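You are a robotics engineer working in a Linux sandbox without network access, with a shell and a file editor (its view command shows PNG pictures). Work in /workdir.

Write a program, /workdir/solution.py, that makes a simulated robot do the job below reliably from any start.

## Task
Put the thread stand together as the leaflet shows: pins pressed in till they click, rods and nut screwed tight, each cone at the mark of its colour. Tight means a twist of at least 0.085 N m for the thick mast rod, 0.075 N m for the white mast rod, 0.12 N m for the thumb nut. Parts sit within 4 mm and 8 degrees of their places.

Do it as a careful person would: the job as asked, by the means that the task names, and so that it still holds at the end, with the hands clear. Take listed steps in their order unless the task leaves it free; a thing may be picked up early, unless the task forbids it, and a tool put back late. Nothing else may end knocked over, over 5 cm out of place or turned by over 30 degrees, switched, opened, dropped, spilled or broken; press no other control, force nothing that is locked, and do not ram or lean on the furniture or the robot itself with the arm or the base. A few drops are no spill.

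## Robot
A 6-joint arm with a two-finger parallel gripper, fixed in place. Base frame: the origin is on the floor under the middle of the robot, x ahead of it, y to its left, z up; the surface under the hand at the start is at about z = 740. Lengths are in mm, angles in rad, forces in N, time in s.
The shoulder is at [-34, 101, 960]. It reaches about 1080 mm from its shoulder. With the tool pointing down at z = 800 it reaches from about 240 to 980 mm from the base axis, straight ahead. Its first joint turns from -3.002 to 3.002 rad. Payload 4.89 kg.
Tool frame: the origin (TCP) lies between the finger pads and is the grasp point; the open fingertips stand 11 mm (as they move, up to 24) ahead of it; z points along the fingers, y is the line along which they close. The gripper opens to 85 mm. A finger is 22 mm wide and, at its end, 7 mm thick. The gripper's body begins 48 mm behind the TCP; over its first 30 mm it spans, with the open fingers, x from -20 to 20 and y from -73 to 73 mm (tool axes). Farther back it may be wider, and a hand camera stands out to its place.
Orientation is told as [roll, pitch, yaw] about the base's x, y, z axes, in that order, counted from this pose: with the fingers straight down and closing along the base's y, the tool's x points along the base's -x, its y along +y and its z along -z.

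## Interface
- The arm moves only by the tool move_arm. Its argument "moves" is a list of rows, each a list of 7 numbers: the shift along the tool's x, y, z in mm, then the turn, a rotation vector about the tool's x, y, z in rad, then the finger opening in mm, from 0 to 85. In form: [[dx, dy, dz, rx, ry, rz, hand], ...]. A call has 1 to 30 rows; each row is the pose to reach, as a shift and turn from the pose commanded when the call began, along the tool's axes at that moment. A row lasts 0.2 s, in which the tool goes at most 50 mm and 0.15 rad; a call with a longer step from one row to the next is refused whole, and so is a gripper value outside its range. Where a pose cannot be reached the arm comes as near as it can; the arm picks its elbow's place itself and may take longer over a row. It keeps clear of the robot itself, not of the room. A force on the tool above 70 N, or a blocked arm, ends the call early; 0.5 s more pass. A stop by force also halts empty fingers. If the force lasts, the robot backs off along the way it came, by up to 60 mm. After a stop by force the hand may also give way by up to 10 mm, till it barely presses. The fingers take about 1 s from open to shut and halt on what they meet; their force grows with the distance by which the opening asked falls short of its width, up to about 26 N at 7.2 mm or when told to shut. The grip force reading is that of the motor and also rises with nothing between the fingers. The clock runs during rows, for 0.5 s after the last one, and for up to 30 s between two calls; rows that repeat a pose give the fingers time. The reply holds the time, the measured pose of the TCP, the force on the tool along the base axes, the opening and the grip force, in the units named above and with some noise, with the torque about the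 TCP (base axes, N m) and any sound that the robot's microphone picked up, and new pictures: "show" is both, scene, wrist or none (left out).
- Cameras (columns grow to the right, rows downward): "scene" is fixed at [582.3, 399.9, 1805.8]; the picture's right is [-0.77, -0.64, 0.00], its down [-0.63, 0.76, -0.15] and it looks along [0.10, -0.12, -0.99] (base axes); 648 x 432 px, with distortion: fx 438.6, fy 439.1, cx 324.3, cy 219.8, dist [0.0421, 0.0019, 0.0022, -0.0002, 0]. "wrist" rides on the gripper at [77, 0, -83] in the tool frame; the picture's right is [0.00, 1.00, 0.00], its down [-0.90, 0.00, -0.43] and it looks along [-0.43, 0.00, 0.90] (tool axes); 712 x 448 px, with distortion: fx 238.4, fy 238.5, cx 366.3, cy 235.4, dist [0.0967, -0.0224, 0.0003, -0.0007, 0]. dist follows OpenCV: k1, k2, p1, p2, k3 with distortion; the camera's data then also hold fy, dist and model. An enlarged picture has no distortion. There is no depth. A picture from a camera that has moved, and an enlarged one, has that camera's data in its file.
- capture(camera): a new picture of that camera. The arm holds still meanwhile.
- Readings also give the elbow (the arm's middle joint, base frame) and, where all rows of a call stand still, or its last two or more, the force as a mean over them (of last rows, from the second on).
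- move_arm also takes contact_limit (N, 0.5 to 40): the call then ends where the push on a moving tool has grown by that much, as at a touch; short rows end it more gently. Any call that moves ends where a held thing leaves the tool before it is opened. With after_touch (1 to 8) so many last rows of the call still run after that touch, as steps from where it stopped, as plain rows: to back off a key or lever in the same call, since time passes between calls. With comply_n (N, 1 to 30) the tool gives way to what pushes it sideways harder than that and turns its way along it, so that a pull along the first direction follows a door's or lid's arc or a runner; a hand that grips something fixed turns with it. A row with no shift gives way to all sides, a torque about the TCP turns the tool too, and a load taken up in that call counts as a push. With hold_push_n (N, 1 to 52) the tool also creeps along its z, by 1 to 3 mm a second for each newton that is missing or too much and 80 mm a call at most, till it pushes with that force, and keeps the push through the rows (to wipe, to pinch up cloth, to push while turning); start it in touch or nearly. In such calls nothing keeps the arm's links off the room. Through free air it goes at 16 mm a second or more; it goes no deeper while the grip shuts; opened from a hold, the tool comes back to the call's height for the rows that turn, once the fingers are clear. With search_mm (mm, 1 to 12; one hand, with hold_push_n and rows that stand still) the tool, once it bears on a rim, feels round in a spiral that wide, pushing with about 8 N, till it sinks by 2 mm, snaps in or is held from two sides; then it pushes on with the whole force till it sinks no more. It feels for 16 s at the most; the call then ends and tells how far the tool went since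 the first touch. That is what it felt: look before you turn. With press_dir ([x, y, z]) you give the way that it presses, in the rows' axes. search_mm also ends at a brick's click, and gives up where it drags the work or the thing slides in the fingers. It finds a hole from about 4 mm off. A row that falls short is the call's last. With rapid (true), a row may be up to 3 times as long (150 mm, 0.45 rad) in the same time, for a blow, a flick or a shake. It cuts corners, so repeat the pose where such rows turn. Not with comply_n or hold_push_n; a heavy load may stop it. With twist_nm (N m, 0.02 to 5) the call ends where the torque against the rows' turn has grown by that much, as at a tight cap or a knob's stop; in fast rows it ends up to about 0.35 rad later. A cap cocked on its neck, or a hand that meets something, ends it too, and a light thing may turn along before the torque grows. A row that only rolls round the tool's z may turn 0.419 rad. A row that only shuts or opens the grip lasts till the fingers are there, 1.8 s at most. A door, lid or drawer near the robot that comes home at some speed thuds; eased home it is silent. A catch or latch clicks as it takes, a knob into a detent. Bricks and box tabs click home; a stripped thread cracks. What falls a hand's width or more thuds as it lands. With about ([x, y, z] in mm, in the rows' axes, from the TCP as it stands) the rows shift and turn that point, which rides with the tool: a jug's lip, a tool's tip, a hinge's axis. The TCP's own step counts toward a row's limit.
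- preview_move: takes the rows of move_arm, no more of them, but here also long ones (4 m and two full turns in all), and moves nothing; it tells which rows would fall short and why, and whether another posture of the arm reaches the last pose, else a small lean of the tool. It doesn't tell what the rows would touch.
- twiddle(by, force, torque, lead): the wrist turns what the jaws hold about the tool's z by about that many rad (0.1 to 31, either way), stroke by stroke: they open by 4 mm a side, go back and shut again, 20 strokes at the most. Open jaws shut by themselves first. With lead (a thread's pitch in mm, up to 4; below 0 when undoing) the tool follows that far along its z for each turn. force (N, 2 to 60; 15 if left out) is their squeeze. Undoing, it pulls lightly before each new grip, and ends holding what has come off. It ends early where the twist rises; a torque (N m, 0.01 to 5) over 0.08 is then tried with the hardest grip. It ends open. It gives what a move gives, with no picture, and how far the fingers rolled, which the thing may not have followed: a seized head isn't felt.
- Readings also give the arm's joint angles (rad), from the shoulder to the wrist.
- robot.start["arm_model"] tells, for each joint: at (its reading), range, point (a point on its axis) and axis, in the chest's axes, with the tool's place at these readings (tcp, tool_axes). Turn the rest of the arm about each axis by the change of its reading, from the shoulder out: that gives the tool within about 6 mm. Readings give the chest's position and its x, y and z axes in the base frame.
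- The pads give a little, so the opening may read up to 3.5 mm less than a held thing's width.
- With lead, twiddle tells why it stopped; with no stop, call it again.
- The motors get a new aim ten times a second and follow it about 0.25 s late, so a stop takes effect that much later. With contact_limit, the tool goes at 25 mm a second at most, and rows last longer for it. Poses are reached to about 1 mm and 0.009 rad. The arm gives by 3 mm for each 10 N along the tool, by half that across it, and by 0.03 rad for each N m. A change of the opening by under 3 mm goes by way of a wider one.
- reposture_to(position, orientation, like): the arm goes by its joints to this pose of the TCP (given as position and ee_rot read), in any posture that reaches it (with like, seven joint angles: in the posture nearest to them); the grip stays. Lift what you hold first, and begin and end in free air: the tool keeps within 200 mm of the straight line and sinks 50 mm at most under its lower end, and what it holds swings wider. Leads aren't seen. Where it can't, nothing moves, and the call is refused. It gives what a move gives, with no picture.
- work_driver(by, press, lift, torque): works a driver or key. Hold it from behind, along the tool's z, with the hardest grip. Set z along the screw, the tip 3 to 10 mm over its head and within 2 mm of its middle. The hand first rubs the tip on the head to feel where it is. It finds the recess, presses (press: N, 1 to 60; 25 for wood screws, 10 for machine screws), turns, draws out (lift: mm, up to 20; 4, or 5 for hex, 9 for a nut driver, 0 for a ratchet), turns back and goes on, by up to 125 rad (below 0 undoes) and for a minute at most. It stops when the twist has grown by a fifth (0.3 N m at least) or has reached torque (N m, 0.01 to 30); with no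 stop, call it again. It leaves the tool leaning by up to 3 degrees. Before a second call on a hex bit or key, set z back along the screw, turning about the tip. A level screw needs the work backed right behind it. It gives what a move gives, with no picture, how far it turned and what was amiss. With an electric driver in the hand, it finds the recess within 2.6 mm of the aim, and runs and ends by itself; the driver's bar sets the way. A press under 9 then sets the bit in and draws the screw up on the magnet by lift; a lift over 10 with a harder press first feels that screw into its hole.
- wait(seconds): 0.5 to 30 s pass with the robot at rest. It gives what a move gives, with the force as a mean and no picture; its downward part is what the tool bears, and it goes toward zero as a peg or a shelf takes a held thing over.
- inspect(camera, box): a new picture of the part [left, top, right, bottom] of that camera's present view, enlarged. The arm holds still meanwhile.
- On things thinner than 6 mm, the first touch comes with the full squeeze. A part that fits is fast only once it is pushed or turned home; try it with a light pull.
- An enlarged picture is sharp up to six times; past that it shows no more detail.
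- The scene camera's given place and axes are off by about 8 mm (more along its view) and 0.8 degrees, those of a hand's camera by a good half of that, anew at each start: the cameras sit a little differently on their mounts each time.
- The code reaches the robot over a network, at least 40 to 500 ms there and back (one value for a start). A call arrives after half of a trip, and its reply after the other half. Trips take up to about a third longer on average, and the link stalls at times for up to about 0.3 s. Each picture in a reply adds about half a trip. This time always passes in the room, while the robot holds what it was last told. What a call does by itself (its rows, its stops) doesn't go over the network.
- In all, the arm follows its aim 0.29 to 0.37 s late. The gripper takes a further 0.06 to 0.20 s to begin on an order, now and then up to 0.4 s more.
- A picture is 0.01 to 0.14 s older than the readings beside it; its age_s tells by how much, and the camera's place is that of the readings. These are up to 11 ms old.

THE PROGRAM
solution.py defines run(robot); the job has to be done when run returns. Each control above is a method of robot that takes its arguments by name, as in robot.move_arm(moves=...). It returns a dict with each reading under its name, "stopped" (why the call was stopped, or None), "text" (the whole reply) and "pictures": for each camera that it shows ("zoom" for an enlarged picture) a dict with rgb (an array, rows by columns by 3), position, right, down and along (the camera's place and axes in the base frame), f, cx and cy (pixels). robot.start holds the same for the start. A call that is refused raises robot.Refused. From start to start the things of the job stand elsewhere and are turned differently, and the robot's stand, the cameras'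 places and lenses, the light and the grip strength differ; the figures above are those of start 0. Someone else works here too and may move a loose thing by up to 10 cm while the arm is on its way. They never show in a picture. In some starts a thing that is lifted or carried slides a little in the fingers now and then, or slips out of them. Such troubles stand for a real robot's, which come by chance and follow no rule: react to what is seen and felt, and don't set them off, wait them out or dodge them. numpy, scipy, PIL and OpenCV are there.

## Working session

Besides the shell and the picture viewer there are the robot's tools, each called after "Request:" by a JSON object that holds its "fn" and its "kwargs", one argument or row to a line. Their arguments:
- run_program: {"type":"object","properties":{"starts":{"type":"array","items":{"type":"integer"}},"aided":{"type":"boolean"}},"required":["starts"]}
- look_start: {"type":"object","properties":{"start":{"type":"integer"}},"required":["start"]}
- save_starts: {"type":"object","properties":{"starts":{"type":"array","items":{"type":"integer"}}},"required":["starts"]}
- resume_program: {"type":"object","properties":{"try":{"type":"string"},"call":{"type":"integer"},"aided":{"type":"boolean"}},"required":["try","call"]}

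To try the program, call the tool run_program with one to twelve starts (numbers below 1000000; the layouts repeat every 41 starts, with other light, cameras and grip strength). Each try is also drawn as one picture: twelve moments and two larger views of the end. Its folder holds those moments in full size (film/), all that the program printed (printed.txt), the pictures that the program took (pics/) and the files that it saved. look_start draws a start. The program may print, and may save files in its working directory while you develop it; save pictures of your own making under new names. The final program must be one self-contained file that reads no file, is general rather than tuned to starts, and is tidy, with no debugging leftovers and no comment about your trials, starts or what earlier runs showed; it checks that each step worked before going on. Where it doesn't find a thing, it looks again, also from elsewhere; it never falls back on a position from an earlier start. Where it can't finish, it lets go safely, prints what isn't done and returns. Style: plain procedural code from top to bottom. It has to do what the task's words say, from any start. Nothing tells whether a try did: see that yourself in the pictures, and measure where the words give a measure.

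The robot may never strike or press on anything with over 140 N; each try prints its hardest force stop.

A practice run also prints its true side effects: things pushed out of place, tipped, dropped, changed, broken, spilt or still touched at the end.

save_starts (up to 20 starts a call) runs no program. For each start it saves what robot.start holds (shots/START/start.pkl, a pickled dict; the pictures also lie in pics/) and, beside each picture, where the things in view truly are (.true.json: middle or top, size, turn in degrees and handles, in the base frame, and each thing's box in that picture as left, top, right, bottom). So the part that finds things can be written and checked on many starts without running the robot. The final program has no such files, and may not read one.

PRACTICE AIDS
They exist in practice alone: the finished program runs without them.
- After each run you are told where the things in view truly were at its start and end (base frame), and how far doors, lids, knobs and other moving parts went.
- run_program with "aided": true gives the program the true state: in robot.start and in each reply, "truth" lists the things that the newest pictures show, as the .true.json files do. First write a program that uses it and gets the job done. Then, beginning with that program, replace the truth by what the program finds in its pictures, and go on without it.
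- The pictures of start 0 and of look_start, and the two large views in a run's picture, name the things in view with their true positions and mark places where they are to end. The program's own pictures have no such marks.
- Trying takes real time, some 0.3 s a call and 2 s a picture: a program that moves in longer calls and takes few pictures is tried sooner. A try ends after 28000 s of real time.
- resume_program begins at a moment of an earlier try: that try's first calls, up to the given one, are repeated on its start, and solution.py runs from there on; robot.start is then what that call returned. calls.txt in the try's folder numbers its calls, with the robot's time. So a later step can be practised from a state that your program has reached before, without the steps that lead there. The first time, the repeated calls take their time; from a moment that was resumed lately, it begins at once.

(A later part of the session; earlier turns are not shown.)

```bash
cd /workdir && cat src/55_look.py src/57_lost.py src/90_main.py
```

```text
# ---------------------------------------------------------------- looking

def corners_of(thing, spare=8.0):
    radius = thing.shape.bulk[:, 2].max() + spare
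    return [thing.foot + thing.axes @ [x, y, z] for x in (-radius, radius) for y in (-radius, radius)
            for z in (0, thing.shape.height)]


def confirm(job, view, things, *passes, farthest=np.inf):
    """Correct the things' pose by the picture, if it clearly shows them about there."""
    trials = [copy(thing) for thing in things]
    for freedoms in passes:
        quality = fit_things(view, trials, freedoms, known_things(job, *things))
    if quality < SURE_MATCH or np.linalg.norm(trials[0].foot - things[0].foot) > farthest:
        return False
    for thing, trial in zip(things, trials):
        thing.foot, thing.axes = trial.foot, trial.axes
    return True


def loose_freedoms(thing, reach):
    return level_freedoms(reach, 0.15 if thing.kind == "ring" or abs(thing.axes[2, 2]) < 0.9 else 0.0)


def in_plain_view(job, view, thing):
    line = np.array([[*point_on(thing, share * thing.shape.height), 0, 0, 1] for share in (0.35, 0.7, 1.0)])
    return len(visible_part(line, view, known_things(job, thing))) == 3


def shows_close_up(job, thing):
    """Whether an enlarged picture shows a loose part about where it is thought to be; corrects its place."""
    view = take_hand_picture(job, corners_of(thing))
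    return all(confirm(job, view, [thing], loose_freedoms(thing, reach)) for reach in (9, 2))


def refresh(job):
    """Check the loose parts near the hand in a new picture, and search it for those that are missing."""
    view = take_hand_picture(job)
    for thing in job.things:
        if (thing.place == "loose" and thing.kind != "rack" and np.hypot(*(thing.foot - job.tcp)[:2]) < 170
                and in_plain_view(job, view, thing)
                and not confirm(job, view, [thing], loose_freedoms(thing, 6), farthest=3.0)
                and not shows_close_up(job, thing)):
            thing.place = "unseen"
    for seen in likely_parts(job, view, job.tcp, 240):
        if in_plain_view(job, view, seen) and shows_close_up(job, seen):
            note_sighting(job, seen)


def pinpoint(job, thing):
    if thing.place == "unseen" or not shows_close_up(job, thing):
        thing.place = "unseen"
        raise Trouble(f"the {thing.name} is not where it was seen")


def stand_things(job):
    return [thing for thing in job.things if thing.place in ("seated", "done")]


def locate_stand(job):
    """Measure where the base stands, with all that is on it."""
    stand, freedoms = stand_things(job), level_freedoms(6, 0.06)
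    if confirm(job, take_hand_picture(job, corners_of(job.base, 0), 0), stand, freedoms, freedoms[::-1], freedoms):
        return
    seen = find_base(take_hand_picture(job), job.base.foot, 220, job.table)
    if seen is None:
        raise Trouble("the base does not show in the picture")
    turn, pivot = seen.axes @ job.base.axes.T, job.base.foot
    for thing in stand:
        thing.foot, thing.axes = turn @ (thing.foot - pivot) + [*seen.foot[:2], job.table], turn @ thing.axes
    if np.linalg.norm(job.base.foot - pivot) + 60 * abs(bearing(turn[:, 0])) > 4:
        raise Trouble("the base has been moved")


def look_over_stand(job):
    travel(job, within_reach(hand_pose(job.base.foot + 270 * UP, natural_yaw(job.base.foot))))
    locate_stand(job)


def fit_held(view, thing, slide):
    """The held part as it fits the picture after about such a slide, and how well; changes count against it."""
    tcp, axes, _ = view.hand
    along, across = thing.axes[:, 2], axes[:, 1]
    ahead = np.cross(along, across)
    height = (tcp + PAD_LEAD * axes[:, 2] - thing.foot) @ along
    pivot, trial = point_on(thing, height), copy(thing)
    trial.foot = thing.foot - (slide or 0) * along
    if slide is None:
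        shift, lean, further = shift_by(3.5 * ahead), turn_by(0.07 * across), [shift_by(0.5 * across)]
    else:
        shift, lean = shift_by(3 * along), turn_by(0.2 * across)
        further = [shift_by(0.5 * across), shift_by(0.3 * ahead)]
    passes = [[shift, lean, *further], [shift_by(across), shift, lean]]
    if thing.kind == "ring":
        passes.append([turn_by(0.3 * along), shift_by(ahead), shift_by(0.5 * across)])
    for freedoms in passes:
        quality = fit_things(view, [trial], freedoms, (), pivot, spacing=1.0, sides=False)
    moved = np.abs((point_on(trial, height) - pivot) @ np.column_stack([along, ahead]))
    change = moved @ [0.003, 0.02] + 0.6 * abs(trial.axes[:, 2] @ ahead) + 0.05 * (slide is not None)
    return quality - change, trial


def measure_grip(job, slides=range(-15, 30, 5)):
    """Correct where the held part sits in the fingers. Returns whether the picture shows it."""
    view = take_hand_picture(job, corners_of(job.held))
    quality, seen = max((fit_held(view, job.held, slide) for slide in (None, *slides)), key=lambda fit: fit[0])
    if quality > 0.3:
        job.held.foot, job.held.axes = seen.foot, seen.axes
        note_grip(job)
    return quality > 0.3


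def view_from_above(job):
    swing_to(job, job.parking)
    return take_scene_mosaic(job)


def calibrate_hand_camera(job):
    """Look at the base from several sides; that gives the camera's place on the hand, and the base's."""
    views = []
    for ahead, aside, height, yaw, tilt in ((0, 0, 190, 0, 0), (20, 0, 140, -1.9, 0), (-70, -30, 140, 0, 0.35),
                                            (0, 40, 140, 1.9, 0), (70, 0, 150, 0, -0.35), (25, 0, 70, 1.5, 0),
                                            (25, 0, 70, -1.5, 0)):
        yaw += natural_yaw(job.base.foot)
        travel(job, within_reach(hand_pose(job.base.foot + turned(yaw) @ [ahead, aside, height], yaw, tilt)))
        if not views:
            whole = take_hand_picture(job)
            whole.wood = job.hand_wood = wood_colour(whole.rgb)
            seen = find_base(whole, job.base.foot, 220, job.table)
            if seen is None:
                raise Trouble("the hand camera does not show the base")
            job.base.foot, job.base.axes = seen.foot, seen.axes
        views.append(take_hand_picture(job, corners_of(job.base, 0), 0))
    mount, miss = solve_mount(views, job.base)
    if miss > 0.5:
        raise Trouble("the hand camera's views of the base do not agree")
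    job.mount, job.table = mount, job.base.foot[2]


def get_bearings(job):
    """Find the base, the walls and the parts, and line both cameras up with the arm."""
    view = job.first_view = view_from_above(job)
    seen = find_base(view, unproject(view, view.middle, job.table)[0], SCENE_REACH, job.table)
    if seen is None:
        raise Trouble("the scene camera does not show the base")
    job.base.foot, job.base.axes, job.base.place = seen.foot.copy(), seen.axes, "done"
    map_room(job, view)
    swing_to(job, seen.foot)
    calibrate_hand_camera(job)
    error = job.base.foot - seen.foot
    job.scene_mount[:3] += error @ view.axes
    view.centre = view.centre + error
    map_room(job, view)
    spot_rack(job, view)
    spot_from_above(job, view)


# ---------------------------------------------------------------- searching for a lost part

def lying_lean(kind):
    return np.pi / 2 + {"cone": 0.075, "holder": 0.145}.get(kind, 0.0)


def postures(kind):
    """The axes with which a part may come to rest."""
    yaws = np.arange(48) * np.pi / 24
    if kind == "ring":
        leans = [np.eye(3), *(leaning(yaw, lean) for yaw in yaws[::6] for lean in (0.22, 0.45))]
        return [axes @ turned(yaw) for axes in leans for yaw in yaws[:16:2]]
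    upended = [leaning(0, np.pi)] if kind in ("cone", "holder", "nut") else []
    return [np.eye(3), *upended, *(leaning(yaw, lying_lean(kind)) for yaw in yaws)]


def set_on(thing, point):
    """Shift a thing till its middle is over the point and its lowest point as high."""
    thing.foot = thing.foot + point - [*middle_of(thing)[:2], height_span(thing)[0]]
    return thing


def is_free_for(thing, shifts, others):
    """After which shifts a part is not sunk in another thing.
    A pin or a stud may pass through a hollow part, and a pin or a rod may stand in a hole."""
    solid = thing.kind in RACKED
    shares = np.linspace(0.35 if thing.axes[2, 2] > 0.9 else 0.05, 0.95, 7) if solid else [0.5]
    points = shifts[..., None, :] + [point_on(thing, share * thing.shape.height) for share in shares]
    return np.all([gaps_to(other, points, other.shape.slices).min(axis=-1)
                   > (3 if other.kind == thing.kind else 1 if solid else -4.5) for other in others], axis=0)


def joint_scores(views, thing, others, motions, blur):
    """How well a thing would fit all the pictures after each motion; what is hidden counts as a poor fit."""
    scores, middle = 0.0, middle_of(thing)
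    for view in views:
        outline = visible_part(outline_of(thing, view), view, [thing])
        shown = visible_part(outline, view, others) if others else outline
        if len(shown) > 5:
            pixels = max(0.8, 0.5 * np.round(blur * view.focal[0] / np.linalg.norm(middle - view.centre) / 0.5))
            scores += edge_scores(view, shown, middle, motions, pixels) * min(1, 0.3 + len(shown) / len(outline))
    return scores / len(views) + np.zeros(len(motions))


def settle(views, thing, others):
    """Move a thing freely till it fits all the pictures. Returns the share of its edges then found."""
    dice = np.random.default_rng(0)
    arms = np.array([1, 1, 1, *[max(thing.shape.height / 2, thing.shape.bulk[:, 2].max())] * 3])
    for size in np.geomspace(4.0, 0.25, 14):
        motions = dice.normal(size=(500, 6)) * np.linspace(0, 1.2, 500)[:, None] * size / arms
        scores = joint_scores(views, thing, others, motions, 0.4 * size)
        displace(thing, middle_of(thing), motions[np.argsort(scores)[-4:]].mean(axis=0))
    return np.mean([fit_things(view, [copy(thing)], level_freedoms(1.0) + lean_freedoms(0.01), others) for view in views])


def best_posture(views, thing, others, places):
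    """The part as it best fits the pictures, resting in any way near one of the places, and how well."""
    shifts = level_grid((0, 0, 0), 27, 1.5).reshape(-1, 3)
    guesses = []
    for place in places:
        for axes in postures(thing.kind):
            guess = set_on(Thing(thing.kind, place, axes, thing.colour), place)
            scores = joint_scores(views, guess, (), np.hstack([shifts, 0 * shifts]), 1.2)
            scores *= is_free_for(guess, shifts, others)
            guess.foot = guess.foot + shifts[np.argmax(scores)]
            guesses.append((scores.max(), guess))
    guesses = [guess for _, guess in sorted(guesses, key=lambda pair: -pair[0])]
    unlike = [guess for rank, guess in enumerate(guesses[:60]) if not any(
        np.linalg.norm(middle_of(guess) - middle_of(better)) < 6 and np.trace(guess.axes.T @ better.axes) > 2.9
        for better in guesses[:rank])]
    fits = [(settle(views, guess, others) * is_free_for(guess, np.zeros(3), others), guess) for guess in unlike[:8]]
    return max(fits, key=lambda fit: fit[0])


def views_from_round_about(job, points, height):
    """Enlarged pictures of the points from three sides, with the hand at least so high."""
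    point, views = np.array([*np.mean(points, axis=0)[:2], height]), []
    for side in sorted((-2.1, 0.0, 2.1), reverse=bool(job.pose[3] > natural_yaw(point))):
        yaw = natural_yaw(point) + side
        shifts = product((0, -45, 45, 90), (0, -50, 50, -100, 100), (0, 60))
        options = [(0.1 * np.linalg.norm(shift),
                    [within_reach(hand_pose(point + turned(yaw) @ shift - 30 * heading(yaw), yaw))])
                   for shift in shifts]
        path = roomiest(job, options, moving_balls(job), known_things(job))
        if path is not None:
            travel(job, path[0])
            views.append(take_hand_picture(job, points, 0))
    return views


def is_credible(job, views, thing):
    """Whether a part that fits the pictures' edges also has room where it is and shows its colour."""
    tint = thing.colour or ("black" if thing.kind in ("holder", "nut") else "steel")
    inside = (hull_of(thing, thing.shape.slices) + middle_of(thing)) / 2
    return (height_span(thing)[0] > job.table - 5 and is_free_for(thing, np.zeros(3), known_things(job))
            and (thing.kind == "ring" or max(likeness(view, inside, tint).mean() for view in views) > 0.45))


def examine(job, thing, spot, slope):
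    """Look for a part along a line that rises from a spot on the table. Returns whether it is there."""
    others, places = known_things(job), {0: spot}
    for other in others:
        for piece in other.shape.slices:
            rise = point_on(other, piece[1])[2] - spot[2]
            if rise > 8 and gaps_to(other, spot + rise * slope, [piece]) < 35:
                places[round(rise / 8)] = spot + rise * slope
    size = max(thing.shape.height, 2 * thing.shape.bulk[:, 2].max())
    points = [place + (30 + size / 2) * heading(angle) + rise * UP
              for place in places.values() for angle in np.arange(8) * np.pi / 4 for rise in (0, size / 3)]
    views = views_from_round_about(job, points, max(job.table + 150, 8 * max(places) + job.table + size + 40))
    if len(views) < 2:
        return False
    quality, seen = best_posture(views, thing, others, places.values())
    if quality < 0.5 or not is_credible(job, views, seen):
        return False
    views = views_from_round_about(job, corners_of(seen), max(job.table + 130, height_span(seen)[1] + 45))
    if len(views) < 2 or settle(views, seen, others) < 0.58 or not is_credible(job, views, seen):
        return False
    thing.foot, thing.axes, thing.place = seen.foot, seen.axes, "loose"
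    return True


def new_spots(job, view):
    """Where the scene shows edges that were not there at first and that no known thing explains.
    The spots are on the table, those with the strongest edges first."""
    now, first = (np.sqrt(edge_map(each, 1.0)[..., ::2].sum(axis=-1)) for each in (view, job.first_view))
    known = np.zeros(now.shape, np.uint8)
    for thing in known_things(job, job.base, job.rack):
        cv2.fillConvexPoly(known, cv2.convexHull(np.int32(project(view, hull_of(thing, thing.shape.slices)))), 1)
        for pixel in np.int32(project(view, outline_of(thing, view)[:, :3])):
            cv2.circle(known, pixel.tolist(), 1, 1, -1)
    for part in rack_parts(job.rack):
        cv2.fillConvexPoly(known, cv2.convexHull(np.int32(project(view, hull_of(part, [[14, 15, 7, 7]])))), 1)
    fresh = np.clip(now - 2 - 1.5 * ndimage.maximum_filter(first, 5), 0, 6) * ~ndimage.maximum_filter(known > 0, 11)
    spots = []
    for rows, columns in ndimage.find_objects(ndimage.label(ndimage.maximum_filter(fresh > 0, 19))[0]):
        spot = unproject(view, [(columns.start + columns.stop) / 2, (rows.start + rows.stop) / 2], job.table)[0]
        if on_table(job, spot) and not behind_arm(view, view.arm_pose, spot[None])[0]:
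            spots.append((fresh[rows, columns].sum(), spot))
    return [spot for strength, spot in sorted(spots, key=lambda pair: -pair[0]) if strength > 60]


def places_to_look(job, thing, seat):
    """Lines along which a lost part may be, each a spot on the table and a slope, the likeliest first."""
    last, seat, first = (np.array([*point[:2], job.table]) for point in (middle_of(thing), seat, thing.first_foot))
    draw_back(job)
    view = view_from_above(job)
    swing_to(job, job.base.foot)
    lines = [(spot, (view.centre - spot) / (view.centre - spot)[2]) for spot in new_spots(job, view)]
    yield from [*lines[:2], (last, UP), (seat, UP), (first, UP), *lines[2:6]]
    yield from [(np.array([*seen.foot[:2], job.table]), UP)
                for seen in likely_parts(job, view, job.base.foot, TABLE_REACH) if seen.name == thing.name][:2]
    for spot in (last, *(job.base.foot + 260 * heading(angle) for angle in np.arange(6) * np.pi / 3)):
        pose = within_reach(hand_pose([*spot[:2], job.table + 260], natural_yaw(spot)))
        if on_table(job, spot) and roomiest(job, [(0, [pose])], moving_balls(job), known_things(job)):
            travel(job, pose)
            yield from [(np.array([*seen.foot[:2], job.table]), UP)
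                        for seen in likely_parts(job, take_hand_picture(job), spot, 240) if seen.name == thing.name][:1]


def search(job, thing, seat):
    set_fingers(job, 85)
    if not any(examine(job, thing, *line) for line in places_to_look(job, thing, seat)):
        raise Trouble(f"the {thing.name} is nowhere to be seen")


# ---------------------------------------------------------------- the job

def leaflet_steps():
    """The steps in their order. Each part goes on the part of an earlier step, or on the base."""
    def step(kind, after=None, colour=None, offset=np.zeros(3)):
        return SimpleNamespace(kind=kind, colour=colour, name=f"{colour} {kind}" if colour else kind,
                               after=after, offset=offset, support=None, part=None, fast=False)
    thick_rod = step("thick rod")
    pins = [step("pin", offset=SOCKET_RADIUS * heading(angle)) for angle in THIRDS]
    white_rod = step("white rod", thick_rod)
    return [thick_rod, *pins, *(step("holder", pin) for pin in pins),
            *(step("cone", pin, colour) for pin, colour in zip(pins, COLOURS)),
            white_rod, step("ring", white_rod), step("nut", white_rod)]


def next_step(job, steps):
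    """The next step, with its part and its support. Of parts of one kind, the nearest goes first."""
    waiting = [step for step in steps if step.part is None]
    choices = [(step, thing) for step in waiting for thing in job.things
               if step.kind == waiting[0].kind and thing.name == step.name and thing.place in ("loose", "unseen")]
    step, part = min(choices, key=lambda pair: (pair[1].place == "unseen", np.linalg.norm(pair[1].foot - SHOULDER)))
    step.part, step.support = part, step.after.part if step.after else job.base
    return step


def start_job(robot, steps):
    job = SimpleNamespace(robot=robot, sounds="", opening=85.0, held=None, table=TABLE_HEIGHT, barriers=[],
                          mount=np.zeros(6), scene_mount=np.zeros(6), hand_wood=None)
    note_reply(job, robot.start)
    adopt_measured_pose(job)
    job.trust = 12
    job.hand_picture, job.hand_picture_tcp, job.hand_picture_axes = robot.start["pictures"]["wrist"], job.tcp, job.axes
    job.things = [Thing(kind, job.tcp, colour=colour, place="unseen") for kind, colour in
                  [("base", None), ("rack", None), *((step.kind, step.colour) for step in steps)]]
    job.base, job.rack = job.things[:2]
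    job.parking = parking_pose(job)
    return job


def persist(job, tries, action, *arguments):
    """Do an action, and begin it anew from what is then seen if it does not work out."""
    for remaining in reversed(range(tries)):
        try:
            return action(job, *arguments)
        except (Trouble, job.robot.Refused) as trouble:
            if not remaining:
                raise Trouble(trouble) from None
            print(f"Trying again: {trouble}.")


def check_stand(job, steps):
    """Make sure that the cones, the ring and the nut still sit in their places."""
    set_fingers(job, 85)
    look_over_stand(job)
    for step in steps:
        if step.kind in ("cone", "ring", "nut") and not shows_in_place(job, step):
            raise Trouble(f"the {step.name} does not show in its place")


def withdraw(job):
    """Put down what the hand holds and take the hand clear of the work."""
    if job.held:
        put_on_table(job)
    draw_back(job)


def run(robot):
    steps = leaflet_steps()
    job = start_job(robot, steps)
    try:
        persist(job, 3, get_bearings)
        for thing in far_parts(job):
            persist(job, 8, bring_nearer, thing)
        for _ in steps:
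            persist(job, 10, do_step, next_step(job, steps))
        persist(job, 2, check_stand, steps)
        print("The thread stand is assembled.")
    except Trouble as trouble:
        undone = [step.name for step in steps if step.part is None or step.part.place != "done"]
        print(f"Stopped: {trouble}. Not done: {', '.join(undone) or 'the last check'}.")
    try:
        persist(job, 3, withdraw)
    except Trouble as trouble:
        print(f"The hand could not be taken clear: {trouble}.")
```

```bash
cd /workdir && cat src/60_pick.py src/70_fit.py
```

```text
# ---------------------------------------------------------------- picking up and setting down

# Height of the point between the pads, the part's width there, and the opening to come down with.
GRIPS = {"pin": (51, 8, 26), "thick rod": (55, 18, 38), "white rod": (49, 16, 36), "holder": (16, 31, 52),
         "cone": (56, 43.5, 68), "ring": (14, 25.5, 35), "nut": (15, 26.5, 46)}
PAD_LEAD = 12.0
ARM_GIVE = np.array([0.15, 0.15, 0.3])
YAWS = np.radians(np.arange(-160, 161, 10))
TILTS = np.arange(-7, 8) * 0.15


def lean_ahead(thing, yaw):
    """How far a thing leans toward a heading."""
    return np.arctan2(thing.axes[:, 2] @ heading(yaw), thing.axes[2, 2])


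def tips_below(width, tilt):
    """How far the fingers' lowest corners are below the point between the pads."""
    return (fingertip_lead(width) - PAD_LEAD) * np.cos(tilt) + 11 * abs(np.sin(tilt))


def grasp_pose(job, thing, yaw, tilt, down=0.0, floor=0.0):
    """The pose that grips a part so far down from its usual place, with the fingers clear of a floor."""
    height, width, _ = GRIPS[thing.kind]
    point = point_on(thing, max(height - down, 2 + tips_below(width, tilt + lean_ahead(thing, yaw))))
    if thing.kind == "ring":
        point = point + 6.5 * np.sign(np.cos(3 * (yaw - bearing(thing.axes[:, 0])))) * heading(yaw)
    point[2] = max(point[2], max(job.table + floor, height_span(thing)[0]) + 1.2 + tips_below(width, tilt))
    return hand_pose(point - PAD_LEAD * tool_axes([0, 0, 0, yaw, tilt])[:, 2], yaw, tilt)


def grasp_cost(thing, yaw, tilt, down, floor):
    """It counts most how the hand has to tilt to stand the part up, or to lay down one that is upside down."""
    lean, askew = lean_ahead(thing, yaw), abs(thing.axes[:, 2] @ heading(yaw + np.pi / 2))
    later = tilt + (lean if abs(lean) < 2.4 else -np.copysign(np.pi / 2, tilt))
    spoke_in_view = thing.kind == "ring" and np.cos(3 * (yaw - bearing(thing.axes[:, 0]))) < 0
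    failures = sum(np.hypot(wrap(yaw - tried[0]), tilt - tried[1]) < 0.35 for tried in thing.tried_grasps)
    return (12 * abs(later) + 8 * (later > 0.61) + 20 * (not -1.13 < later < 0.83) + 60 * max(askew - 0.05, 0)
            + 3 * spoke_in_view + 15 * failures + 0.8 * abs(wrap(yaw - natural_yaw(thing.foot))) + 0.3 * down
            + 0.1 * floor)


def choose_grasp(job, thing, *ignored):
    """The arguments for the grasp of a part that is as upright and as clear as can be, or None."""
    balls, axis = hand_balls(GRIPS[thing.kind][2]), thing.axes[:, 2]
    yaws, ways = natural_yaw(thing.foot) + YAWS, [(0, 0)]
    if thing.kind == "ring":
        yaws = bearing(thing.axes[:, 0]) + np.arange(6) * np.pi / 3
    elif abs(axis[2]) < 0.95:
        yaws = bearing(axis) + np.add.outer([0, np.pi], [0, -0.2, 0.2]).ravel()
        ways = [(down, floor) for down in (0, 15, 30) for floor in (0, BASE_HEIGHT)
                if down < GRIPS[thing.kind][0] - 10 and job.table + floor + 3 < middle_of(thing)[2]]
    over = max(job.table + OVER_PARTS, height_span(thing)[1] + 16)
    options, grasps = [], {}
    for grasp in [(yaw, tilt, *way) for yaw in yaws for tilt in TILTS for way in ways]:
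        pose = grasp_pose(job, thing, *grasp)
        if arm_links(pose) is not None:
            options.append((grasp_cost(thing, *grasp), [lifted(pose, balls, over), pose]))
            grasps[tuple(pose)] = grasp
    path = roomiest(job, options, balls, known_things(job, thing, *ignored))
    return path and grasps[tuple(path[1])]


def grasp_or_make_room(job, thing):
    """The grasp for a part. Where there is none, a loose part that is in the way is set aside."""
    grasp = choose_grasp(job, thing)
    if grasp:
        return grasp
    near = sorted((other for other in known_things(job, thing, job.rack) if other.place == "loose"),
                  key=lambda other: np.linalg.norm(middle_of(other) - middle_of(thing)))[:3]
    for blockers in [*combinations(near, 1), *combinations(near, 2)]:
        for other in blockers if choose_grasp(job, thing, *blockers) else ():
            if choose_grasp(job, other):
                pick_up(job, other)
                put_on_table(job)
                raise Trouble(f"the {other.name} was in the way")
    thing.place = "unseen"
    raise Trouble(f"there is no room to grip the {thing.name}")


def straddle(job, thing, pose):
    """Come down till the open fingers are round the part."""
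    over = lifted(pose, moving_balls(job), height_span(thing)[1] + 8)
    if move(job, over, pose, step=5.0, contact_limit=4) and job.tcp[2] > pose[2] + 3:
        raise Trouble(f"the fingers met something on their way to the {thing.name}")


def pick_up(job, thing):
    _, width, opening = GRIPS[thing.kind]
    set_fingers(job, opening)
    balls, grasp = moving_balls(job), grasp_or_make_room(job, thing)
    for turn in range(4):
        look = lifted(grasp_pose(job, thing, grasp[0], max(grasp[1], -0.3)), balls,
                      max(job.table + OVER_PARTS, height_span(thing)[1] + 16))
        if turn and np.abs((look - job.pose) * [1, 1, 1, 30, 100]).max() < 12:
            break
        travel(job, look)
        refresh(job)
        pinpoint(job, thing)
        grasp = grasp_or_make_room(job, thing)
    thing.tried_grasps.append(grasp)
    near = lifted(grasp_pose(job, thing, *grasp), balls, height_span(thing)[1] + 16)
    if grasp[1] < -0.31:
        travel(job, near)
    elif near[2] < job.pose[2] - 20:
        go_gently(job, near)
        pinpoint(job, thing)
    yaw = grasp[0] + (wrap(bearing(thing.axes[:, 0]) - grasp[0], np.pi / 3) if thing.kind == "ring" else 0)
    straddle(job, thing, grasp_pose(job, thing, yaw, *grasp[1:]))
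    set_fingers(job, 0)
    if abs(job.width - width) > (4 if thing.axes[2, 2] > 0.95 else width / 4 + 1):
        set_fingers(job, opening)
        rise_from(job, thing)
        thing.place = "unseen"
        raise Trouble(f"the fingers did not shut on the {thing.name}")
    job.held, job.grip_width, thing.place, thing.tried_grasps = thing, job.width, "held", []
    note_grip(job)
    try:
        go_gently(job, within_reach(shifted(job.pose, 25 * UP)))
    except Trouble:
        if job.held:
            give_way(job)
            let_go(job, "unseen")
        raise


def holding_pose(job, foot, yaw, lean=0.0):
    """The hand's pose that has the held part on this foot, upright or leaning toward the heading."""
    axis = job.grip_axes[:, 2]
    tilt = wrap(np.arctan2(-axis[0], -axis[2]) - lean)
    return np.array([*(foot - tool_axes([0, 0, 0, yaw, tilt]) @ job.grip_foot), yaw, tilt])


def give_way(job, directions=(1, 1, 1)):
    """Take the load off the held part by yielding to the force on it."""
    shift = mean_force(job) * ARM_GIVE * directions
    if np.linalg.norm(shift) > 0.3:
        go(job, shifted(job.pose, shift), step=1.0)


def rise_from(job, thing):
    go_gently(job, lifted(job.pose, moving_balls(job), height_span(thing)[1] + 20))


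def let_go(job, place):
    """Open the fingers just clear of the part and rise till they are above it."""
    thing, job.held = job.held, None
    thing.place = place
    set_fingers(job, job.grip_width + (9 if thing.kind == "ring" else 14))
    rise_from(job, thing)


def resting_pose(job, spot, yaw, lean):
    """The hand's pose that has the held part, with this lean, resting on a spot."""
    return holding_pose(job, set_on(Thing(job.held.kind, spot, leaning(yaw, lean)), spot).foot, yaw, lean)


def can_be_stood_up(job, thing, others):
    """Whether there is room for the slanting grip by which a lying part is stood up."""
    pose = grasp_pose(job, thing, bearing(thing.axes[:, 2]), TILTS[0])
    gaps = path_gaps(job, [shifted(pose, 100 * UP), pose], hand_balls(GRIPS[thing.kind][2]), others)
    return gaps is not None and gaps[1:].min() > ROOMY


def put_on_table(job):
    """Stand the held part on a bare spot, or else lay it there sideways on, so that it can be gripped anew."""
    thing, others, balls = job.held, known_things(job, job.held), moving_balls(job)
    spots = [spot for spot in job.bare_spots if 400 < np.hypot(*(spot - SHOULDER)[:2]) < 800
             and barrier_gaps(job.barriers, spot) > 110
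             and all(gaps_to(other, spot + 5 * UP, other.shape.bulk) > 80 for other in others)]
    spots = sorted(spots, key=lambda spot: np.linalg.norm(spot - thing.foot))[:200:8]
    for lean in (0.0, lying_lean(thing.kind), -lying_lean(thing.kind)):
        options = []
        for rank, spot, turn in [(rank, spot, turn) for rank, spot in enumerate(spots) for turn in YAWS[::3]]:
            pose = resting_pose(job, spot + 5 * UP, natural_yaw(spot) + turn, lean)
            laid = set_on(Thing(thing.kind, spot, leaning(pose[3], lean)), spot)
            if abs(pose[4]) < 1.15 and (not lean or can_be_stood_up(job, laid, others)):
                options.append((rank + abs(turn), [lifted(pose, balls, job.table + OVER_PARTS), pose]))
        path = roomiest(job, options, balls, others)
        if path is not None:
            break
    else:
        raise Trouble(f"there is no room to put the {thing.name} down")
    spot = path[1][:3] + tool_axes(path[1]) @ (job.grip_foot + job.grip_axes[:, 2] * thing.shape.height / 2)
    travel(job, path[0])
    measure_grip(job)
    go_gently(job, resting_pose(job, np.array([*spot[:2], job.table + 20]), job.pose[3], lean))
    move(job, shifted(job.pose, -40 * UP), step=1.5, contact_limit=2.5)
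    give_way(job)
    set_on(thing, np.array([*middle_of(thing)[:2], job.table]))
    let_go(job, "loose")


def far_parts(job):
    """The parts that the arm could not get at any more once the stand has grown."""
    later, top = copy(job), job.base.foot + (BASE_HEIGHT + ROOMY) * UP
    later.things = [Thing("thick rod", top),
                    *(Thing("cone", top + job.base.axes @ (SOCKET_RADIUS * heading(angle))) for angle in THIRDS)]
    return [thing for thing in known_things(job, job.base, job.rack) if not choose_grasp(later, thing)]


def bring_nearer(job, thing):
    if job.held:
        put_on_table(job)
    if thing.place == "unseen":
        search(job, thing, job.base.foot)
    if thing in far_parts(job):
        pick_up(job, thing)
        put_on_table(job)


# ---------------------------------------------------------------- fitting the parts

# Heights of a part's foot over the foot of its support: where they first meet, where it rests when
# lowered, and where it ends.
SEATS = {"thick rod": (28, 23, 16), "pin": (16, 13, 5), "holder": (70, 11, 11), "cone": (70, 11.5, 11.5),
         "white rod": (97, 92.5, 85), "ring": (96, 76, 76), "nut": (96, 94, 88)}
# The least twist that counts as tight, and the twist aimed for.
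TWISTS = {"thick rod": (0.085, 0.19), "white rod": (0.075, 0.18), "nut": (0.12, 0.19)}
TWIST_MARGIN = 0.035
# Where to feel for the hole, ahead of and beside the place seen.
NUDGES = 1.5 * np.array([(0, 0), (1, 0), (-1, 0), (0, 1), (0, -1), (2, 0), (-2, 0), (1, 1), (-1, -1),
                         (-1, 1), (1, -1), (3, 0), (-3, 0)])
HOVER = 50.0


def seat_point(step, height):
    return step.support.foot + step.support.axes @ [*step.offset[:2], height]


def spoke_error(job, ring):
    """How far the ring has to turn for its spokes to pass between the cones."""
    return wrap(bearing(job.base.axes[:, 0]) + np.pi / 3 - bearing(ring.axes[:, 0]), 2 * np.pi / 3)


def choose_seating(job, step):
    """The poses over the part's place and in it, or None where the hand has no room there."""
    rim, _, end = SEATS[step.kind]
    middle = natural_yaw(step.support.foot) + (1.2 if step.kind in TWISTS else 0.0)
    yaws = natural_yaw(step.support.foot) + YAWS
    if step.kind == "ring":
        yaws = middle + wrap(job.pose[3] + spoke_error(job, job.held) + THIRDS - middle)
    options = [(0.8 * abs(yaw - middle),
                [holding_pose(job, seat_point(step, height), yaw) for height in (rim + HOVER, end)]) for yaw in yaws]
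    return roomiest(job, options, hand_balls(job.grip_width + 14), known_things(job, job.held, job.base, step.support))


def locate_rim(job, step):
    """Where the held part's foot has to meet its support, as the hand camera sees it from here."""
    rim = SEATS[step.kind][0]
    if step.support is job.base:
        return seat_point(step, rim)
    support = copy(step.support)
    quality = fit_things(take_hand_picture(job, corners_of(support, 3)), [support],
                         level_freedoms(3.5)[:2] + lean_freedoms(0.015), known_things(job, step.support),
                         seat_point(step, rim), spacing=1.0)
    return point_on(support if quality > SURE_MATCH else step.support, rim)


def touch_down(job, point, yaw, reach):
    """Lower the held part's foot on a point, and at most so far past it. Returns how far past it is then."""
    over = holding_pose(job, point + 4 * UP, yaw)
    if job.pose[2] < over[2] + 10:
        go(job, np.array([*job.pose[:2], max(over[2], job.pose[2] + 3), *job.pose[3:]]), step=4.0)
        over[2] = job.pose[2]
        go(job, over, step=4.0)
    elif move(job, over, step=5.0, contact_limit=4):
        return point[2] - job.held.foot[2]
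    move(job, holding_pose(job, point - reach * UP, yaw), step=1.0, contact_limit=3)
    return point[2] - job.held.foot[2]


def slide_down(job, step):
    """Lower the held part along its support till it rests. Returns whether that is where it belongs."""
    rest = seat_point(step, SEATS[step.kind][1])[2]
    for _ in range(10):
        give_way(job, (1, 1, 0))
        start = job.tcp[2]
        if not move(job, shifted(job.pose, (rest - 1.5 - job.held.foot[2]) * UP), step=2.0, contact_limit=6):
            break
        if start - job.tcp[2] < 0.8 and job.held.foot[2] < rest + 4:
            break
    give_way(job)
    return job.held.foot[2] < rest + 8


def holds_against_pull(job):
    """Whether the held part stays where it is when it is pulled lightly."""
    give_way(job)
    level = job.tcp[2]
    for _ in range(14):
        go(job, shifted(job.pose, UP), step=1.0, settle=3)
        if job.tcp[2] > level + 2.5:
            return False
        if job.reply["mean force"][2] < -4.5:
            break
    give_way(job)
    return True


def press_held_pin(job, step):
    """Press the pin in by the grip on it. Returns whether it holds."""
    give_way(job, (1, 1, 0))
    job.sounds = ""
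    travel_left = job.held.foot[2] - seat_point(step, SEATS["pin"][2])[2]
    go(job, shifted(job.pose, -(travel_left + 5) * UP), step=0.8, settle=3)
    holds = holds_against_pull(job)
    step.fast = holds and "snap" in job.sounds
    return holds


def press_with_fingertips(job, step):
    """Press a pin that stands in its socket till it is home."""
    set_fingers(job, 0)
    home = seat_point(step, SEATS["pin"][2] + step.part.shape.height) + fingertip_lead(0) * UP
    options = [(abs(yaw), [hand_pose(home + height * UP, natural_yaw(home) + yaw) for height in (40, 0)]) for yaw in YAWS]
    path = roomiest(job, options, hand_balls(0), known_things(job, step.part))
    if path is None:
        raise Trouble("there is no room to press the pin")
    travel(job, path[0])
    move(job, shifted(path[1], -9 * UP), step=1.5, contact_limit=22)
    left = job.tcp[2] - home[2]
    go_gently(job, path[0])
    if abs(left) > 2:
        raise Trouble("the pin does not go home")


def start_thread(job, step):
    """Give the held part its first half turn on the stud. Returns whether the thread has caught."""
    others = [thing for thing in known_things(job, job.held, job.base, step.support) if thing.kind != "ring"]
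    for _ in range(4):
        give_way(job, (1, 1, 0))
        foot = job.pose[:3] + tool_axes(job.pose) @ job.grip_foot
        stroke = [holding_pose(job, foot - 0.3 * angle * UP, job.pose[3] - angle) for angle in (0.3, 0.6, 0.9)]
        gaps = path_gaps(job, [job.pose, *stroke], hand_balls(job.grip_width + 14), others)
        if gaps is None or gaps.min() < 2 * TIGHT:
            break
        go(job, *stroke, step=8.0)
    return holds_against_pull(job)


def gauge_grip(job, point, yaw):
    """Touch the held part down beside its hole; that tells how far it stands out of the fingers.
    Returns whether the picture agrees."""
    aside = max(6.0, 0.6 * job.held.shape.slices[0, 2]) * heading(yaw + np.pi / 2)
    shortfall = touch_down(job, point + aside, yaw, 14)
    job.grip_foot += shortfall * job.grip_axes[:, 2]
    go(job, shifted(job.pose, 4 * UP), step=2.0)
    go_gently(job, holding_pose(job, point + (12 if abs(shortfall) < 1 else HOVER) * UP, yaw))
    return abs(shortfall) < 1 or measure_grip(job, slides=())


def follow_chamfer(job, level):
    """Press the held part lightly on the hole's edge and yield to it, till its foot is below the level."""
    for _ in range(6):
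        if job.held.foot[2] < level:
            break
        go(job, shifted(job.pose, (mean_force(job) - 5 * UP) * 0.25), step=0.8)


def feel_into_place(job, step):
    """Lower the held part where its place was seen, then round about, till it goes in. Returns whether it did."""
    rim, rest, _ = SEATS[step.kind]
    point = locate_rim(job, step)
    yaw = job.pose[3] + (spoke_error(job, job.held) if step.kind == "ring" else 0.0)
    if step.kind != "cone" and not gauge_grip(job, point, yaw):
        return False
    finish = press_held_pin if step.kind == "pin" else start_thread if step.kind in TWISTS else slide_down
    inside = min(0.7 * (rim - rest), 8)
    for nudge in NUDGES:
        depth = touch_down(job, point + turned(yaw) @ [*nudge, 0], yaw, inside + 7)
        if depth < -2.5:
            job.grip_foot += max(depth, -20) * job.grip_axes[:, 2]
            return False
        if depth > 0.5:
            follow_chamfer(job, point[2] - inside)
        if job.held.foot[2] < point[2] - inside:
            return finish(job, step)
    return False


def seat_part(job, step):
    """Bring the held part to its place on the stand and leave it there."""
    thing = job.held
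    rim, rest, end = SEATS[step.kind]
    for _ in range(3):
        path = choose_seating(job, step)
        if path is None or abs(path[0][4]) > (0.25 if step.kind in TWISTS else 0.8):
            break
        travel(job, path[0])
        locate_stand(job)
        if measure_grip(job) and feel_into_place(job, step):
            thing.foot = seat_point(step, end if step.fast else rest)
            thing.axes = turned(bearing(thing.axes[:, 0]))
            return let_go(job, "seated")
        if move(job, shifted(job.pose, (seat_point(step, rim + HOVER) - thing.foot)[2] * UP), step=5.0,
                contact_limit=9) and thing.foot[2] < seat_point(step, rim)[2]:
            give_way(job)
            let_go(job, "unseen")
            raise Trouble(f"the {thing.name} sticks")
    put_on_table(job)
    raise Trouble(f"the {thing.name} has to be gripped anew")


def mean_twist(job, readings):
    twists = []
    for _ in range(readings):
        mean_force(job, 0.5)
        twists.append(job.reply["ft_torque"][2])
    return np.mean(twists)


def come_over(job, thing, yaw):
    """Put the open fingers round a part that is on the stand, centred on it."""
    height, _, opening = GRIPS[thing.kind]
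    set_fingers(job, opening)
    pose = hand_pose(point_on(thing, height + PAD_LEAD), yaw)
    travel(job, lifted(pose, moving_balls(job), height_span(thing)[1] + 16))
    confirm(job, take_hand_picture(job, corners_of(thing)), [thing], level_freedoms(4))
    straddle(job, thing, hand_pose(point_on(thing, height + PAD_LEAD), yaw))


def screw_tight(job, step):
    """Run the part down its thread, then turn on in small steps till the measured twist reaches
    its target or, where the pads slip before that, has been well over the least several times."""
    thing, (least, target) = step.part, TWISTS[step.kind]
    come_over(job, thing, natural_yaw(thing.foot) + 1.2)
    for _ in range(6):
        note_reply(job, job.robot.twiddle(by=25, force=25, torque=0.08, lead=1.0))
        adopt_measured_pose(job)
        job.opening = job.width
        if job.reply["stopped"]:
            break
    thing.foot = np.array([*thing.foot[:2], seat_point(step, SEATS[step.kind][2])[2]])
    set_fingers(job, GRIPS[thing.kind][2])
    pose = hand_pose(point_on(thing, GRIPS[thing.kind][0] + PAD_LEAD), natural_yaw(thing.foot) + 1.0)
    go(job, pose, step=8.0)
    slack = mean_twist(job, 8)
    set_fingers(job, 0)
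    twists, start = [0.0] * 5, job.pose[3]
    while twists[-1] < target and sorted(twists)[-5] < least + TWIST_MARGIN and start - job.pose[3] < 2.0:
        go(job, job.pose - [0, 0, 0, np.clip((target - twists[-1]) * 0.6, 0.04, 0.07), 0], step=8.0)
        twists.append((mean_twist(job, 6) if job.reply["ft_torque"][2] > least else 0.0) - slack)
    set_fingers(job, GRIPS[thing.kind][2])
    rise_from(job, thing)
    if twists[-1] < target and np.mean(sorted(twists)[-3:]) < least + TWIST_MARGIN / 2:
        raise Trouble(f"the {thing.name} does not get tight")


def is_in_place(job, step):
    thing = step.part
    return (np.linalg.norm(thing.foot - seat_point(step, SEATS[step.kind][2])) < 3.5 and thing.axes[2, 2] > 0.995
            and (step.kind != "ring" or abs(spoke_error(job, thing)) < 0.1))


def shows_in_place(job, step):
    thing = step.part
    thing.foot = seat_point(step, SEATS[step.kind][2])
    freedoms = lean_freedoms(0.1) if step.kind == "pin" else loose_freedoms(thing, 4)
    return confirm(job, take_hand_picture(job, corners_of(thing)), [thing], freedoms) and is_in_place(job, step)


def check_seated(job, step):
    """Make sure that the part sits in its place; after screwing, and in doubt, the base is measured first."""
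    if step.kind in TWISTS or not shows_in_place(job, step):
        look_over_stand(job)
        if not shows_in_place(job, step):
            step.part.place = "unseen"
            raise Trouble(f"the {step.name} does not show in its place")


def do_step(job, step):
    """Take a step on from wherever its part is now."""
    if job.held not in (None, step.part):
        put_on_table(job)
    if step.part.place == "unseen":
        search(job, step.part, seat_point(step, 0))
        if is_in_place(job, step):
            step.part.place = "done" if step.fast or step.kind not in (*TWISTS, "pin") else "seated"
    if step.part.place == "loose":
        step.fast = False
        pick_up(job, step.part)
    if step.part.place == "held":
        seat_part(job, step)
    if step.part.place == "seated":
        if not step.fast and step.kind == "pin":
            press_with_fingertips(job, step)
        elif not step.fast and step.kind in TWISTS:
            screw_tight(job, step)
        step.fast = True
        check_seated(job, step)
    step.part.place = "done"
```

```bash
cd /workdir && python3 summ.py 028 start58 -a | sed 's/the //g; s/NOTE //g; s/DROP.*{/{/' | cut -c1-200 | head -70
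```

```text
== 028_start58
   29 thick rod: 0.1 5.6
   152 pin: 0.1 2.6c
   190 pin: -0.0 3.0c
   226 pin: search 0 spots no no no no no no no !295 pin is nowhere to be seen
   295 pin: search 0 spots no no no no no no no no no !376 pin is nowhere to be seen
   376 pin: search 0 spots no no no no no no no no !451 pin is nowhere to be seen
   451 pin: search 0 spots no no no no no no no no !526 pin is nowhere to be seen
   526 pin: search 0 spots no no no no no no no no !601 pin is nowhere to be seen
   601 pin: search 0 spots no no no no no no no no !676 pin is nowhere to be seen
   676 pin: search 0 spots no no no no no no no no !751 pin is nowhere to be seen
   751 pin: search 0 spots no no no no no no no no !826 pin is nowhere to be seen
   826 pin: search 0 spots no no no no no no no no no !907 pin is nowhere to be seen
   907 pin: search 0 spots no no no no no no no no no !988 pin is nowhere to be seen
```

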